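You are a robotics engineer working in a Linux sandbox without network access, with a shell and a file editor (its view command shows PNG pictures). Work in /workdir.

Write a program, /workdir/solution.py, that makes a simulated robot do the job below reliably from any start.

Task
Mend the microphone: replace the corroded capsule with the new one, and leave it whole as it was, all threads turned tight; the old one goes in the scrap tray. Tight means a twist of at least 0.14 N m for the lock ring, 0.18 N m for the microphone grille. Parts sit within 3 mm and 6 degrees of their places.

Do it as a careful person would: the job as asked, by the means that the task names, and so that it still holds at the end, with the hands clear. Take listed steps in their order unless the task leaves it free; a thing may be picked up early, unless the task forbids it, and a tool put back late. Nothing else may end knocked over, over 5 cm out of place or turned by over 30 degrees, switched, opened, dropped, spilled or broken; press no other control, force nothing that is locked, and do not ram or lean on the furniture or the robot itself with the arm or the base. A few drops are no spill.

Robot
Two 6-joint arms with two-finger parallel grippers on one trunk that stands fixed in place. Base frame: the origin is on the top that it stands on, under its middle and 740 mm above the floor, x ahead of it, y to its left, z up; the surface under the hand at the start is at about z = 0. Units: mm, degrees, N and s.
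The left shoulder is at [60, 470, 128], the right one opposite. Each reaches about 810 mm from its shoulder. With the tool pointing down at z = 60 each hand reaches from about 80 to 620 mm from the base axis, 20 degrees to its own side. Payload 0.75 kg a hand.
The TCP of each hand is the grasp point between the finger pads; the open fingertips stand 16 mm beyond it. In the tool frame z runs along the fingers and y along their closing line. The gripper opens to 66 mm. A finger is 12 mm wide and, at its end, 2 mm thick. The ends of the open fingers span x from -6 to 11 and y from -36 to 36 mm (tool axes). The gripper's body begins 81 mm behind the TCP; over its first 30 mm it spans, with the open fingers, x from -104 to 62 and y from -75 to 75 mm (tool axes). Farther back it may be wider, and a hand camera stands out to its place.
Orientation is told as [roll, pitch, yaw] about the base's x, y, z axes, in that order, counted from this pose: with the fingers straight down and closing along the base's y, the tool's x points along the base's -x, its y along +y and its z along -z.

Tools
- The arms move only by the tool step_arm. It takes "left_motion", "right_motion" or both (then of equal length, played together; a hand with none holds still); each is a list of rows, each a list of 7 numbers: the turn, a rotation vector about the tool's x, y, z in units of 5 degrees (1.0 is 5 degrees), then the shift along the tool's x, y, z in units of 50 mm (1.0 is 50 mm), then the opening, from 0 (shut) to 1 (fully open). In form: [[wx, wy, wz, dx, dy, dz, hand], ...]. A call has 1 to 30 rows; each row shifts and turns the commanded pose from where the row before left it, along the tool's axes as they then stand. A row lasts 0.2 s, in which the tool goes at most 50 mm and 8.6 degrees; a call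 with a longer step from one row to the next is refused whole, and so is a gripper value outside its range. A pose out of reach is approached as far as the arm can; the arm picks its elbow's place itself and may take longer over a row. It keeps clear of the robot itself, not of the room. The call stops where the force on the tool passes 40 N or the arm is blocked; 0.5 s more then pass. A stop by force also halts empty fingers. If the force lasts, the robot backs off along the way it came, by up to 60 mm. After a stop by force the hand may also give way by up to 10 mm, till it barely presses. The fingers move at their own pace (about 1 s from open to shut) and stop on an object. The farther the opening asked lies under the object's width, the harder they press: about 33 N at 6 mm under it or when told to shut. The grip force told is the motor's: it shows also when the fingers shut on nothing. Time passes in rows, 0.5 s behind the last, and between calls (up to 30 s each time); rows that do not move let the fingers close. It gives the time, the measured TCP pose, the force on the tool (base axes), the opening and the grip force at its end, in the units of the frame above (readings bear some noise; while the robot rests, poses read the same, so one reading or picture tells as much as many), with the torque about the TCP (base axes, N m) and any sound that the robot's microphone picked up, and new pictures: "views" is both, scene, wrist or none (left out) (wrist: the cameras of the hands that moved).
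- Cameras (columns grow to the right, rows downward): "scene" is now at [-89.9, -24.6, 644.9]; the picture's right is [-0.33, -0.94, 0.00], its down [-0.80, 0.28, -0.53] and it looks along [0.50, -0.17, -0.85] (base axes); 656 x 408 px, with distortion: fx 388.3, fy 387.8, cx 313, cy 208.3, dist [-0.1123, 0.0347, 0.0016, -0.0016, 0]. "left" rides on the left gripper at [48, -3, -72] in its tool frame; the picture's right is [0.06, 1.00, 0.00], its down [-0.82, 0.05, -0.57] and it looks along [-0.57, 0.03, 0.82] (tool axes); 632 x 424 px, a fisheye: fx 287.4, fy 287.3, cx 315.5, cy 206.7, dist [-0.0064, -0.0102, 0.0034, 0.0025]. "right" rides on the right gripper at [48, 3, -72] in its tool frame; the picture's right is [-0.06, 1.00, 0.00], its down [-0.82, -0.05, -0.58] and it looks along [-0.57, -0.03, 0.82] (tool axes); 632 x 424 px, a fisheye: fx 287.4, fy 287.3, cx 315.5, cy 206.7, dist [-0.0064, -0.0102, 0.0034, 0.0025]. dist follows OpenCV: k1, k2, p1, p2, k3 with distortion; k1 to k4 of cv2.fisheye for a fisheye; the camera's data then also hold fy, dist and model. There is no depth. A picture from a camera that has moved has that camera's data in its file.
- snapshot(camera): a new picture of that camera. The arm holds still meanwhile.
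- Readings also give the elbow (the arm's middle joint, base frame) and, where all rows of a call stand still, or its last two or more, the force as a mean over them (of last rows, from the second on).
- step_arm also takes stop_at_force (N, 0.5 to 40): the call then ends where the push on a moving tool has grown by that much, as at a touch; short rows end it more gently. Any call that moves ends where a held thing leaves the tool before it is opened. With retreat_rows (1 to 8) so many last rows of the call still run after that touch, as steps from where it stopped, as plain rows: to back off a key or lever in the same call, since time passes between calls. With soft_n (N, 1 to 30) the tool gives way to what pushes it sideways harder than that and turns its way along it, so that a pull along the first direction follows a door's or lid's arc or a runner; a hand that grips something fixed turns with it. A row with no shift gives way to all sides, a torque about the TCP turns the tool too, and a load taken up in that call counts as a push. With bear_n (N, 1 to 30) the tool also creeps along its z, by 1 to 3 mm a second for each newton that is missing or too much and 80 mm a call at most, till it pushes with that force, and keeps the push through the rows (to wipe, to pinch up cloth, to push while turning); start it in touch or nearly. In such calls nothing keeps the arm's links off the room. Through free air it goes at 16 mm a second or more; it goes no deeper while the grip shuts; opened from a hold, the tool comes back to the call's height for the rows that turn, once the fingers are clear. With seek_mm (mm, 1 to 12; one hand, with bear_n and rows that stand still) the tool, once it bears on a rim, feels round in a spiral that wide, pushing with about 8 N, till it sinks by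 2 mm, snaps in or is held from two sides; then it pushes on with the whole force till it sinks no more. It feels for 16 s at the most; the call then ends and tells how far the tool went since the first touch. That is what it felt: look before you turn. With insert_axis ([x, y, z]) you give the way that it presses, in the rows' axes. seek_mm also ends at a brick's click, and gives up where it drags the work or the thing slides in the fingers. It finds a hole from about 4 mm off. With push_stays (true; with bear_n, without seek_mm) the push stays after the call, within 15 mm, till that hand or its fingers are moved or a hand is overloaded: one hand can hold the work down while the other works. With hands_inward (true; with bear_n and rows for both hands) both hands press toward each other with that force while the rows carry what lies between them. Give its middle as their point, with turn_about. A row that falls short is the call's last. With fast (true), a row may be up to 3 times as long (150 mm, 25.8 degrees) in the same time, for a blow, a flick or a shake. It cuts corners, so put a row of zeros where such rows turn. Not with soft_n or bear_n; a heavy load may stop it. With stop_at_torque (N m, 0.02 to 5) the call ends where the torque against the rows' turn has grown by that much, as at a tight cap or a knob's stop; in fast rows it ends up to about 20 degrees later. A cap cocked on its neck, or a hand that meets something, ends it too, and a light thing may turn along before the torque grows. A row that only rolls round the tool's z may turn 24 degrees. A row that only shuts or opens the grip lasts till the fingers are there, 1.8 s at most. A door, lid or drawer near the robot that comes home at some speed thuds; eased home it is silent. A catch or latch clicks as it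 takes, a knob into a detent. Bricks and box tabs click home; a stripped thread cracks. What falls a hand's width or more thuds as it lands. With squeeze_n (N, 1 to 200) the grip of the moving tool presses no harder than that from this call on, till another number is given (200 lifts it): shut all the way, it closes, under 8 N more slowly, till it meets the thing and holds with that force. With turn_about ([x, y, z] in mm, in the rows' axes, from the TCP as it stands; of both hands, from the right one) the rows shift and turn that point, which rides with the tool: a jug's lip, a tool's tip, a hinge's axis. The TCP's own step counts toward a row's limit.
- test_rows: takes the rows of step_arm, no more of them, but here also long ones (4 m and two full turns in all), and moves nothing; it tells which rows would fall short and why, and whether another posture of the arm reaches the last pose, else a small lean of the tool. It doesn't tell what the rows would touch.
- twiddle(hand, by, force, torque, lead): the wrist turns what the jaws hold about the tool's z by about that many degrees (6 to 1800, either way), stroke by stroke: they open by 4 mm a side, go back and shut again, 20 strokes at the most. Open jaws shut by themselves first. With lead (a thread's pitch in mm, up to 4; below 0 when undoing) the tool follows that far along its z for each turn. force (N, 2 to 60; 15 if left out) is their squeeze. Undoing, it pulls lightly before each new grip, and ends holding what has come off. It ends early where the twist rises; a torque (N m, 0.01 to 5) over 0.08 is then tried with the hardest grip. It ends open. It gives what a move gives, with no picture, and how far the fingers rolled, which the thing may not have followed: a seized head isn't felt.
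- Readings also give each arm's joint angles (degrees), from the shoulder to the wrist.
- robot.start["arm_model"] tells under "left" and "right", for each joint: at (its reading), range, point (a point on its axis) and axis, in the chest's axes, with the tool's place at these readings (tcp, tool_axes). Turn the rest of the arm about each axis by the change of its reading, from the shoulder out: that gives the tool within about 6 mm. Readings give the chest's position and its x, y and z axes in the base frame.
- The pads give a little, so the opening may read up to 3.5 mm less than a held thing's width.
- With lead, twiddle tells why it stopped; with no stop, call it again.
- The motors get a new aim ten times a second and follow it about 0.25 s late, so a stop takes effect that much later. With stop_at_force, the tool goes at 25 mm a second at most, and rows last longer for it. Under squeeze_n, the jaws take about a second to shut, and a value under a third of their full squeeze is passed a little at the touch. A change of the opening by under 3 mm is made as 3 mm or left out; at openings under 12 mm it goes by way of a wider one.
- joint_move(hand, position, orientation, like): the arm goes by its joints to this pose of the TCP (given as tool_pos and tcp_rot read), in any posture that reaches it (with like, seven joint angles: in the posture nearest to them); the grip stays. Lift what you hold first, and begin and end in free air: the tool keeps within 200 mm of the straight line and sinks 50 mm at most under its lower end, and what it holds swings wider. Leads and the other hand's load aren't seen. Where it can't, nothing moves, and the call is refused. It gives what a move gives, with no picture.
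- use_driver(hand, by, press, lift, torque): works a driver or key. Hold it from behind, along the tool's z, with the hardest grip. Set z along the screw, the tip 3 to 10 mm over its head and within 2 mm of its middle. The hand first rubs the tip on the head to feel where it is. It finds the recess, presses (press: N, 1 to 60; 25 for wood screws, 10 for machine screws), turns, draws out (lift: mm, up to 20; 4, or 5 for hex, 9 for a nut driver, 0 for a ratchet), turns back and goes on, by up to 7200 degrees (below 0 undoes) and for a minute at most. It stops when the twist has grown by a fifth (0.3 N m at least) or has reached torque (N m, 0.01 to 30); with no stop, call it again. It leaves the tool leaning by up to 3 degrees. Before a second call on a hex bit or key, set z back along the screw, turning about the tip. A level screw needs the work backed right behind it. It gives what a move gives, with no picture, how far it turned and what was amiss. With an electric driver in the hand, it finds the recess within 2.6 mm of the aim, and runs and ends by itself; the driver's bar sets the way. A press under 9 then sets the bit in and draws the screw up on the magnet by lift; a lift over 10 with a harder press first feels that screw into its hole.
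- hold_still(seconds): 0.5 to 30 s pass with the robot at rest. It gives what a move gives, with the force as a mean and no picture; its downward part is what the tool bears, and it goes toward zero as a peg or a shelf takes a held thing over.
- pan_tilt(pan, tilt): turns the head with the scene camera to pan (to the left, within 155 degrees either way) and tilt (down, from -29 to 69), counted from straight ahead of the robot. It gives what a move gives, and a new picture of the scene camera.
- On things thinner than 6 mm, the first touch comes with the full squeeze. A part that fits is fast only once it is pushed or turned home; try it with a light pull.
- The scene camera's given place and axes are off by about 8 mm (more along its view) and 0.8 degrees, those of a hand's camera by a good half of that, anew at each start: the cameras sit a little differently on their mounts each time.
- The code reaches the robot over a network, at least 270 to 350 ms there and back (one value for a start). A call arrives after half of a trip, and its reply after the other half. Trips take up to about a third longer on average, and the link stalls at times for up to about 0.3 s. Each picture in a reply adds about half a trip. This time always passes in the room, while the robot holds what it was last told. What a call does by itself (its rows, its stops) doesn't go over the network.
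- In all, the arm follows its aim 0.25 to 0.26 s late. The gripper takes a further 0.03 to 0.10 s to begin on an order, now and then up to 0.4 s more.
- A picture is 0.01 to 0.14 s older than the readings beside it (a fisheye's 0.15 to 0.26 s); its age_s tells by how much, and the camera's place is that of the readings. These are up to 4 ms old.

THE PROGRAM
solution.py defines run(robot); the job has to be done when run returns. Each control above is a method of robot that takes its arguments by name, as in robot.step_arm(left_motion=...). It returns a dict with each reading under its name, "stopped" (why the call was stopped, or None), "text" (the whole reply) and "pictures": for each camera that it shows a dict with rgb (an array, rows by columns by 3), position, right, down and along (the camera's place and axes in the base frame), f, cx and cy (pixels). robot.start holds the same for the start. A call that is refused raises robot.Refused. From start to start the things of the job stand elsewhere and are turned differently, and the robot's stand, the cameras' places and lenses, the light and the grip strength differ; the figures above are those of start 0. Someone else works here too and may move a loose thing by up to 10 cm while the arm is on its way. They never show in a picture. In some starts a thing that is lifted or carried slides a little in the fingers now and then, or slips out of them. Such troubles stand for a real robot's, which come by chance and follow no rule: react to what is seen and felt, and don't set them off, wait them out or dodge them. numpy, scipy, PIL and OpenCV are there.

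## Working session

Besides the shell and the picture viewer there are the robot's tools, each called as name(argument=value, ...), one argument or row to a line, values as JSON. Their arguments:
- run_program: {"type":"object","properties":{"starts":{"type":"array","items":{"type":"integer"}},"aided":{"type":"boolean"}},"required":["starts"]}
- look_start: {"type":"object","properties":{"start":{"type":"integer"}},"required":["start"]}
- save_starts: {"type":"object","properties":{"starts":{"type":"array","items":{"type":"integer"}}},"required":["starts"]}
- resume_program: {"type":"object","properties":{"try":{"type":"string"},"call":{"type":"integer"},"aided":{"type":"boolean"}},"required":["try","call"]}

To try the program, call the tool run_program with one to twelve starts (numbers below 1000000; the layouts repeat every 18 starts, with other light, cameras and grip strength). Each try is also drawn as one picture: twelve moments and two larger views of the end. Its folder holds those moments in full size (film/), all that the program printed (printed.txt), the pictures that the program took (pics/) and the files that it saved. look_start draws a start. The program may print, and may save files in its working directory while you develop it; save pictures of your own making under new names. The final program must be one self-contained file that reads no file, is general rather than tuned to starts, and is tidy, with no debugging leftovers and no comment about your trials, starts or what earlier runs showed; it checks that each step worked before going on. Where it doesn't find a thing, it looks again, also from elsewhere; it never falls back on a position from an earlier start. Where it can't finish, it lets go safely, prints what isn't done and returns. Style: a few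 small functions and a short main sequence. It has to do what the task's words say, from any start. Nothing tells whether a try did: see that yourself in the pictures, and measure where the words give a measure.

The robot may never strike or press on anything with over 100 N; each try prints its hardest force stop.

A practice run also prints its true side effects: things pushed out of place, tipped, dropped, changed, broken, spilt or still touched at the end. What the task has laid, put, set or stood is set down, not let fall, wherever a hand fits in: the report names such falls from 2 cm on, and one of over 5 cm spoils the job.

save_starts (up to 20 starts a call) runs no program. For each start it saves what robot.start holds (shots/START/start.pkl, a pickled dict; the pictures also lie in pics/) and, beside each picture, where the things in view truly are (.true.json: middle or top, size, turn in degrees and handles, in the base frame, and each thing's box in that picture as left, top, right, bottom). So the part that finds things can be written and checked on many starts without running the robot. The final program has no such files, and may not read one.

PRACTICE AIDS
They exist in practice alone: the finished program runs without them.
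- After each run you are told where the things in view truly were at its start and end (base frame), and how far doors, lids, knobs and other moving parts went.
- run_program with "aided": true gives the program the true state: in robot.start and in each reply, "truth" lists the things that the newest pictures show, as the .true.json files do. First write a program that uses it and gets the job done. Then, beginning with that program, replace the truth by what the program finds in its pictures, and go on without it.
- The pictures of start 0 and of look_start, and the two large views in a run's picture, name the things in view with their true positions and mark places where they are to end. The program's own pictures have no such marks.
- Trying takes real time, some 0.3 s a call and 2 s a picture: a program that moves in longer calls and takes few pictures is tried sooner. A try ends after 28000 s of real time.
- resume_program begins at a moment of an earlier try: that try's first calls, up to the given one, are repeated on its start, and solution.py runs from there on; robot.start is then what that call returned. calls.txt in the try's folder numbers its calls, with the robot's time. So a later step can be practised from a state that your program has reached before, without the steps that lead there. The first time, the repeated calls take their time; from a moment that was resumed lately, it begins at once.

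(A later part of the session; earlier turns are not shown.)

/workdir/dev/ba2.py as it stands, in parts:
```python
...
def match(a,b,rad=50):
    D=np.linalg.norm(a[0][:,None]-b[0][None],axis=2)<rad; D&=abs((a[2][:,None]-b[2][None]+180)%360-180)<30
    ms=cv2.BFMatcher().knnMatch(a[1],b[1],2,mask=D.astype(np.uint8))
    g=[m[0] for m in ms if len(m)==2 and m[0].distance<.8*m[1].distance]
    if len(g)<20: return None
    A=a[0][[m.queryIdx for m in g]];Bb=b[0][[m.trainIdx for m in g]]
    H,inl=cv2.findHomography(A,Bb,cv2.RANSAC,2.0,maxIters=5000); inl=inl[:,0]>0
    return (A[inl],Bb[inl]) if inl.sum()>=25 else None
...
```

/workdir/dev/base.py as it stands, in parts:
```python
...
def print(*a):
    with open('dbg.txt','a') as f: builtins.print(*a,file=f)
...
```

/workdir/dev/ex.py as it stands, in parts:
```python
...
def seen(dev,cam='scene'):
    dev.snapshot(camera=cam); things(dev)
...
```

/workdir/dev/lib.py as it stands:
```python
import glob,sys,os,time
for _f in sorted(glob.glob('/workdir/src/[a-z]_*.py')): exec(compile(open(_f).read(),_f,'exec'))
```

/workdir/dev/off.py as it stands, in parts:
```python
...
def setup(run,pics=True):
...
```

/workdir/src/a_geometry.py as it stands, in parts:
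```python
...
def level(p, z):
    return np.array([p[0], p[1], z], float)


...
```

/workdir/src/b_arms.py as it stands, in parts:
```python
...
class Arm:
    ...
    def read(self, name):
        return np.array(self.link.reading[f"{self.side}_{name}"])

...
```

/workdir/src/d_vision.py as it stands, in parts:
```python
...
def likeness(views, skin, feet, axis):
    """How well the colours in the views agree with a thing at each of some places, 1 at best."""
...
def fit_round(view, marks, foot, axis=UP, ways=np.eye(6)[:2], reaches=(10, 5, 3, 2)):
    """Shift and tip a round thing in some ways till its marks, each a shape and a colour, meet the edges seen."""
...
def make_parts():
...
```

resume_program(
  try="024_start4",
  call=309,
  aided=true,
)

```text
start 4: the program ran to its end; ended at 758 s after 100 calls; force stops 0; side effects: none; picture: runs/025_start4/film.png
truly, at the start (base frame, mm): desk microphone middle [218.0, -63.0, 60.0], turned -99.0 degrees; new capsule middle [123.0, 104.0, 12.0], turned -102.0 degrees; microphone grille middle [218.0, -63.0, 134.0], turned -99.0 degrees; scrap tray top [223.0, -235.0, 4.0], turned -98.0 degrees; scrap tray middle [223.0, -235.0, 15.0], turned -98.0 degrees; blue patch lead middle [468.0, 343.0, 11.0]; red patch lead middle [540.0, 342.0, 11.0]; short lead board middle [540.0, 310.0, 5.0], turned -90.0 degrees; blue plug middle [449.0, 246.0, 15.0], turned 49.0 degrees; microphone leaflet middle [556.0, -69.0, 133.0], turned -80.0 degrees; blue plug middle [487.0, 246.0, 15.0], turned 42.0 degrees; orange patch lead middle [612.0, 343.0, 11.0]; red plug middle [521.0, 246.0, 15.0], turned 42.0 degrees; red plug middle [559.0, 246.0, 15.0], turned 76.0 degrees; teal t-shirt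 middle [522.0, -402.0, 44.0], its own corners (two of the hem, then the upper outer ends) [[428.0, -410.0, 4.0], [532.0, -384.0, 2.0], [441.0, -531.0, 12.0], [453.0, -343.0, 1.0]], the middle of its top edge [632.0, -434.0, 4.0], 12% lying open; orange plug middle [593.0, 246.0, 15.0], turned 54.0 degrees
truly, at the end (base frame, mm): desk microphone middle [216.0, -64.0, 60.0], turned -103.0 degrees; foam sock middle [216.0, -64.0, 141.0], turned -91.0 degrees; microphone grille middle [216.0, -64.0, 134.0], turned -41.0 degrees; corroded capsule middle [230.0, -233.0, 22.0], turned -117.0 degrees; scrap tray top [223.0, -235.0, 4.0], turned -98.0 degrees; scrap tray middle [223.0, -235.0, 15.0], turned -98.0 degrees; microphone board middle [285.0, 170.0, 11.0], turned -90.0 degrees; blue plug middle [449.0, 246.0, 15.0], turned 49.0 degrees; blue patch lead middle [468.0, 343.0, 11.0]; blue plug middle [487.0, 246.0, 15.0], turned 42.0 degrees; teal t-shirt middle [522.0, -402.0, 44.0], its own corners (two of the hem, then the upper outer ends) [[428.0, -410.0, 4.0], [532.0, -384.0, 2.0], [441.0, -531.0, 12.0], [453.0, -343.0, 1.0]], the middle of its top edge [632.0, -434.0, 4.0], 12% lying open; red plug middle [521.0, 246.0, 15.0], turned 42.0 degrees; red patch lead middle [540.0, 342.0, 11.0]; short lead board middle [540.0, 310.0, 5.0], turned -90.0 degrees; red plug middle [559.0, 246.0, 15.0], turned 76.0 degrees; orange plug middle [593.0, 246.0, 15.0], turned 54.0 degrees
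```

```bash
cd /workdir; awk '/CARRY foam/{n++} n>=2' runs/025_start4/dbg.txt | cut -c1-190 | sed -E 's/ O\[.*//' | grep -v '   mic '; ls runs/025_start4
```

```text
CARRY foam sock right 0 [ 299.93 -339.03    0.  ] [0. 0. 1.] -> [208.46 -62.48 126.  ] [0. 0. 1.]
      [305]  M[216,-64,60]-103 N[216,-64,127]-86 F[304,-341,15]-137 R[216,-64,119]-103 G[115,-163,34]0
   part foam sock likeness 0.87 [ 299.93 -339.03    0.  ] [0. 0. 1.] moved [0. 0.]
      edges 1.0 [ 299.98 -339.16    0.  ]
[310] closed on foam sock t=588 r p=[ 298.2 -339.2   23.2] tw=2 F=[-1.5  0.1 -0.1] Tz=-0.05 w=31.2 g=2.1  
      [311] 357_right M[216,-64,60]-103 N[216,-64,127]-86 F[304,-341,15]-136 G[115,-163,34]0
   in hand foam sock 0.42 shift [-1.62  0.27  1.12] pitch -3.6 ('true-tcp', array([ 5.82, -1.76, -8.22]), 0)
      [314] 360_right M[216,-64,60]-103 N[216,-64,127]-86 F[214,-66,211]-96/1 R[216,-64,119]-103 G[115,-163,34]0
   in hand foam sock 0.57 shift [-0.59 -1.12  1.3 ] pitch 2.6 ('true-tcp', array([ 7.99,  0.28, -7.34]), 1)
[315] entry t=597 r p=[208.  -63.9 174.7] tw=1 F=[-0.1  1.1  1.4] Tz=-0.05 w=31.2 g=1.6  
[318] down True t=600 r p=[207.9 -64.7 151. ] tw=1 F=[-0.2 -0.5  2. ] Tz=-0.02 w=31.9 g=4.4  
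SETBACK a move was stopped: stopped in row 1 (right hand): the held thing left the tool; the commanded pose is now the measured one
[319] setback t=601 r p=[207.8 -64.2 148.6] tw=1 F=[-0.1  0.4  2. ] Tz=0.02 w=32.6 g=32.7 stopped in row 1 (right hand): the held thing left the tool; 
      [320] 366_right M[216,-64,60]-103 N[216,-64,127]-84 F[216,-65,146]-92/3 R[216,-64,119]-103 G[115,-163,34]0
fixtures [208. -60.   0.] 0.5437957 [ 216. -244.    0.] 0.54478234
CARRY foam sock right 0 [ 299.98 -339.16    0.  ] [0. 0. 1.] -> [208.36 -62.92 126.  ] [0. 0. 1.]
      [332] 379_right M[216,-64,60]-103 N[216,-64,127]-83 F[212,-62,211]-92/3 R[216,-64,119]-103 G[115,-163,34]0
   in hand foam sock 0.79 shift [-0.89  0.19 -4.47] pitch -3.9 ('true-tcp', array([ 8.24, -0.4 , -3.17]), 3)
[336] entry t=633 r p=[208.2 -64.5 173. ] tw=1 F=[2.7 7.1 1.4] Tz=0.04 w=32.6 g=32.4  
[339] down True t=637 r p=[208.2 -64.6 151.4] tw=1 F=[-0.7  0.5  2.1] Tz=-0.04 w=32.6 g=32.4  
[340] put t=638 r p=[208.  -64.2 148.5] tw=1 F=[0.  0.1 2.7] Tz=0.01 w=32.6 g=33.1  
      [343] 390_right M[216,-64,60]-103 N[216,-64,127]-83 F[216,-64,141]-91 R[216,-64,119]-103 G[115,-163,34]0
   probe foam sock likeness 0.79 best 0.85 at -2 | z fit 0.82 -0.3 | xyz 0.98 [-0.    0.94 -2.1 ]
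CARRY grille right 0 [ 108.01 -162.72    0.  ] [0. 0. 1.] -> [208.37 -62.3  104.8 ] [0. 0. 1.]
      [346] 393_right M[216,-64,60]-103 N[216,-64,127]-83 F[216,-64,141]-91 R[216,-64,119]-103 G[115,-163,34]0
   part grille likeness 0.58 [ 106.61 -164.12    0.  ] [0. 0. 1.] moved [-1.4 -1.4]
      edges 0.46 [ 108.46 -162.68    0.  ]
[352] closed on grille t=655 r p=[ 108.2 -163.4   32.8] tw=30 F=[ 0.2 -1.5  7.1] Tz=-0.01 w=49.9 g=18.7  
      [353] 401_right M[216,-64,60]-103 N[216,-64,127]-83 F[216,-64,141]-91 G[114,-163,34]0
   in hand grille 0.38 shift [-0.3   0.01  0.32] pitch 3.5 ('true-tcp', array([5.83, 0.45, 1.16]), 0)
      [356] 404_right M[216,-64,60]-103 N[216,-64,127]-83 F[216,-64,141]-91 R[216,-64,119]-103 G[216,-63,207]-39/1
   in hand grille 0.41 shift [ 0.45 -0.45  0.78] pitch 9.8 ('true-tcp', array([ 8.21, -1.32,  1.57]), 1)
[362] entry t=669 r p=[208.1 -63.9 194.2] tw=1 F=[0.8 2.1 0.6] Tz=0.01 w=49.9 g=17.3  
[368] down True t=677 r p=[207.9 -63.5 139.6] tw=1 F=[0.7 0.6 1. ] Tz=-0.03 w=49.9 g=17.7  
[369] put t=678 r p=[208.3 -63.  136.1] tw=1 F=[-0.3 -0.7  0.7] Tz=-0.04 w=49.9 g=17.8  
      [373] 421_right M[216,-64,60]-103 N[216,-64,127]-83 F[216,-64,141]-91 G[216,-64,137]-39
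[378] closed on grille t=690 r p=[209.1 -62.7 140.8] tw=151 F=[-2.6 -5.   1.2] Tz=0.01 w=50.4 g=5.6  
[379] screwed t=697 r p=[208.6 -61.6 139.6] tw=-162 F=[-2.  -2.2  4.2] Tz=0.01 w=50.2 g=5.2  
      [382] 431_right M[216,-64,60]-103 N[216,-64,127]-84 F[216,-64,141]-91 G[216,-64,136]12
[388] closed on grille t=712 r p=[208.1 -62.8 136. ] tw=138 F=[1.1 7.7 0.9] Tz=-0.06 w=49.9 g=8.8  
[389] screwed t=718 r p=[208.3 -62.8 135.1] tw=-161 F=[1.6 4.2 0.7] Tz=0.06 w=49.9 g=9.3  
      [392] 441_right M[216,-64,60]-103 N[216,-64,127]-84 F[216,-64,141]-91 G[216,-64,136]73
[393] closed on grille t=726 r p=[207.2 -63.3 135.4] tw=138 F=[1.4 4.5 1.1] Tz=-0.03 w=50.2 g=5.4  
[394] screwed t=732 r p=[208.6 -63.2 135.2] tw=-161 F=[-0.4  0.6  0. ] Tz=0.02 w=50.2 g=5.5  
      [397] 447_right M[216,-64,60]-103 N[216,-64,127]-84 F[216,-64,141]-92 G[216,-64,135]132
[398] closed on grille t=741 r p=[208.7 -62.9 134.6] tw=138 F=[1.7 3.5 0.2] Tz=-0.04 w=49.9 g=5.8  
[399] screwed t=745 r p=[208.1 -63.5 134.6] tw=-26 F=[-1.1 -2.1  0.3] Tz=-0.25 w=50.2 g=6.0 stopped in row 16 (right hand): the torque grew by the amoun 
[400] closed on grille t=746 r p=[208.1 -63.4 134.6] tw=-26 F=[-1.3 -1.3 -0.3] Tz=-0.22 w=49.7 g=18.9  
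[401] tighten 0.14 t=747 r p=[208.1 -63.4 134.6] tw=-26 F=[-2.  -4.3  0. ] Tz=0.15 w=49.7 g=18.8  
[402] tighten 0.33 t=748 r p=[208.1 -63.4 134.6] tw=-28 F=[-0.7 -1.9 -1.1] Tz=0.34 w=49.7 g=19.0  
[403] tighten 0.33 t=750 r p=[208.1 -63.4 134.6] tw=-31 F=[-0.3 -1.9  0. ] Tz=0.34 w=49.7 g=18.6  
[404] tighten 0.47 t=750 r p=[208.1 -63.3 134.6] tw=-33 F=[ 0.  -1.9  0.6] Tz=0.48 w=49.7 g=19.0  
      [407] 457_right M[216,-64,60]-103 N[216,-64,127]-84 F[216,-64,141]-91 G[216,-64,134]-41
   probe grille likeness 0.59 best 0.73 at -6 | z fit 0.5 0.8 | xyz 0.5 [-0.43 -0.07  1.33]
END calls 409 sim 758.2 cpu 28
calls.txt
dbg.txt
film
film.png
log.pk
pics
printed.txt
solution.py
```

View /workdir/runs/025_start4/film.png

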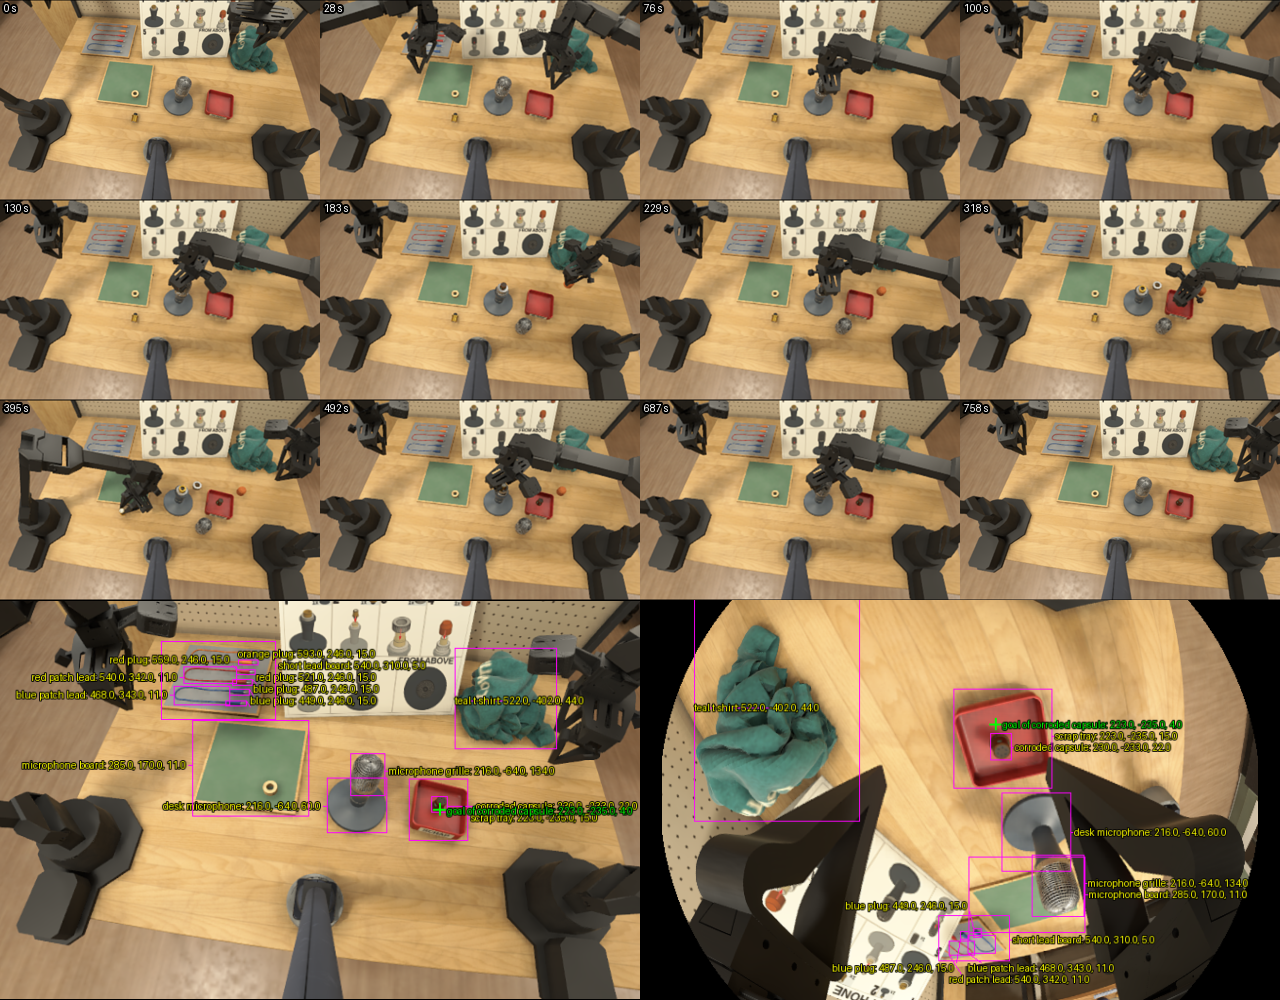

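```bash
cd /workdir; cat > dev/m1.py <<'E'
from off import *
import re
parts={p.name:p for p in make_parts()}
above={'foam sock':['grille'],'lock ring':['foam sock'],'old capsule':['lock ring'],'new capsule':['lock ring']}
for run in sys.argv[1:]:
    L=open(f'/workdir/runs/{run}/dbg.txt').read().split('\n'); items=[]
    for l in L:
        m=re.match(r'      \[(\d+)\]',l)
        if m: n=int(m.group(1))
        m=re.match(r'   mic \[ *(\S+) +(\S+) *\]',l)
        if m: mic=np.array([float(m.group(1)),float(m.group(2)),0])
        m=re.match(r'   probe (.*) likeness',l)
        if m: items.append((n,mic,m.group(1)))
    log,arms,views=setup(run,[i[0] for i in items]); V={v.n:v for v in views}; seen=set()
    for n,mic,name in items:
        if name in seen and name!='lock ring': continue
        seen.add(name); out=[]
        for nm in [name]+above.get(name,[]):
            p=parts[nm]; foot=level(mic,p.seat); v=V[n]
            s=likeness([v],p.skin,foot[None],UP)[0]
            q,f,_=fit_round(v,p.marks,foot,ways=np.eye(6)[:3],reaches=(6,3,2))
            out.append(f"{nm[:6]}: like {s:.2f} q {q:.2f} d {(f-foot).round(1)}")
        print(run[-7:],n,' | ABSENT '.join(out))
E
cd dev; python3 m1.py 024_start0 024_start1 024_start2 024_start4
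```

```text
_start0 21 grille: like 0.64 q 0.47 d [-0.7 -0.4  1.8]
_start0 76 foam s: like 0.79 q 0.97 d [ 0.1  0.9 -2.3] | ABSENT grille: like 0.12 q 0.00 d [ -7.5 -17.8 -38.8]
_start0 99 lock r: like 0.91 q 0.67 d [0.1 0.1 0.8] | ABSENT foam s: like -0.26 q 0.00 d [0. 0. 0.]
_start0 159 old ca: like 0.24 q 0.81 d [-0.1  0.4 -0.3] | ABSENT lock r: like 0.68 q 0.48 d [-2.3 -4.7 10.8]
_start0 214 new ca: like 0.30 q 1.00 d [-0.1  0.8  4.2] | ABSENT lock r: like 0.69 q 0.66 d [-1.9  4.1 -0.2]
_start0 312 lock r: like 1.09 q 0.70 d [-0.2  0.2  0.4] | ABSENT foam s: like -0.30 q 0.00 d [0. 0. 0.]
_start1 21 grille: like 0.63 q 0.32 d [-0.4  1.9  1.6]
_start1 75 foam s: like 0.83 q 0.97 d [ 0.4 -0.5 -1.6] | ABSENT grille: like 0.10 q 0.00 d [ -7.2  18.2 -40.1]
_start1 97 lock r: like 0.87 q 0.61 d [0.2 0.1 0.5] | ABSENT foam s: like -0.28 q 0.00 d [0. 0. 0.]
_start1 150 old ca: like 0.34 q 0.97 d [-0.7 -0.4  1.8] | ABSENT lock r: like 0.64 q 0.41 d [-1.8 -6.5 10.4]
_start1 205 new ca: like 0.32 q 1.00 d [-0.1  1.7  3.1] | ABSENT lock r: like 0.62 q 0.72 d [-2.1  4.7 -0.5]
_start1 260 lock r: like 0.90 q 0.77 d [0.2 0.  0.6] | ABSENT foam s: like -0.29 q 0.00 d [0. 0. 0.]
_start2 21 grille: like 0.73 q 0.45 d [-0.7  0.6  1. ]
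_start2 81 foam s: like 0.79 q 0.99 d [-0.3 -1.4 -3.1] | ABSENT grille: like 0.13 q 0.00 d [ -3.2  20.6 -42.2]
_start2 103 lock r: like 1.00 q 0.68 d [-0.3 -0.3 -1.2] | ABSENT foam s: like -0.28 q 0.00 d [0. 0. 0.]
_start2 153 old ca: like 0.27 q 0.82 d [-1.1  0.7 -0.4] | ABSENT lock r: like 0.75 q 0.41 d [-2.2 -4.7 10.6]
_start2 209 new ca: like 0.38 q 1.00 d [-0.2 -0.2 -0.6] | ABSENT lock r: like 0.65 q 0.70 d [-1.4  5.  -0.4]
_start2 296 lock r: like 0.97 q 0.64 d [-0.3 -0.3 -1.3] | ABSENT foam s: like -0.29 q 0.00 d [0. 0. 0.]
_start2 479 lock r: like 1.00 q 0.63 d [-0.6 -0.8 -1.1] | ABSENT foam s: like -0.30 q 0.00 d [0. 0. 0.]
_start4 21 grille: like 0.63 q 0.49 d [-0.7 -0.5  2. ]
_start4 75 foam s: like 0.81 q 0.97 d [ 0.2  1.3 -2.1] | ABSENT grille: like 0.11 q 0.00 d [ -5.6 -14.1 -52.9]
_start4 98 lock r: like 0.86 q 0.66 d [-0.5  0.2  1.8] | ABSENT foam s: like -0.26 q 0.00 d [0. 0. 0.]
_start4 148 old ca: like 0.19 q 0.78 d [-0.5 -0.2  0. ] | ABSENT lock r: like 0.61 q 0.46 d [-3.1 -5.9  7.7]
_start4 240 new ca: like 0.47 q 1.00 d [-0.1  2.   3.2] | ABSENT lock r: like 0.63 q 0.41 d [-1.  -0.  -3.6]
_start4 301 lock r: like 0.96 q 0.67 d [-0.2  0.5  0.6] | ABSENT foam s: like -0.29 q 0.00 d [0. 0. 0.]
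```

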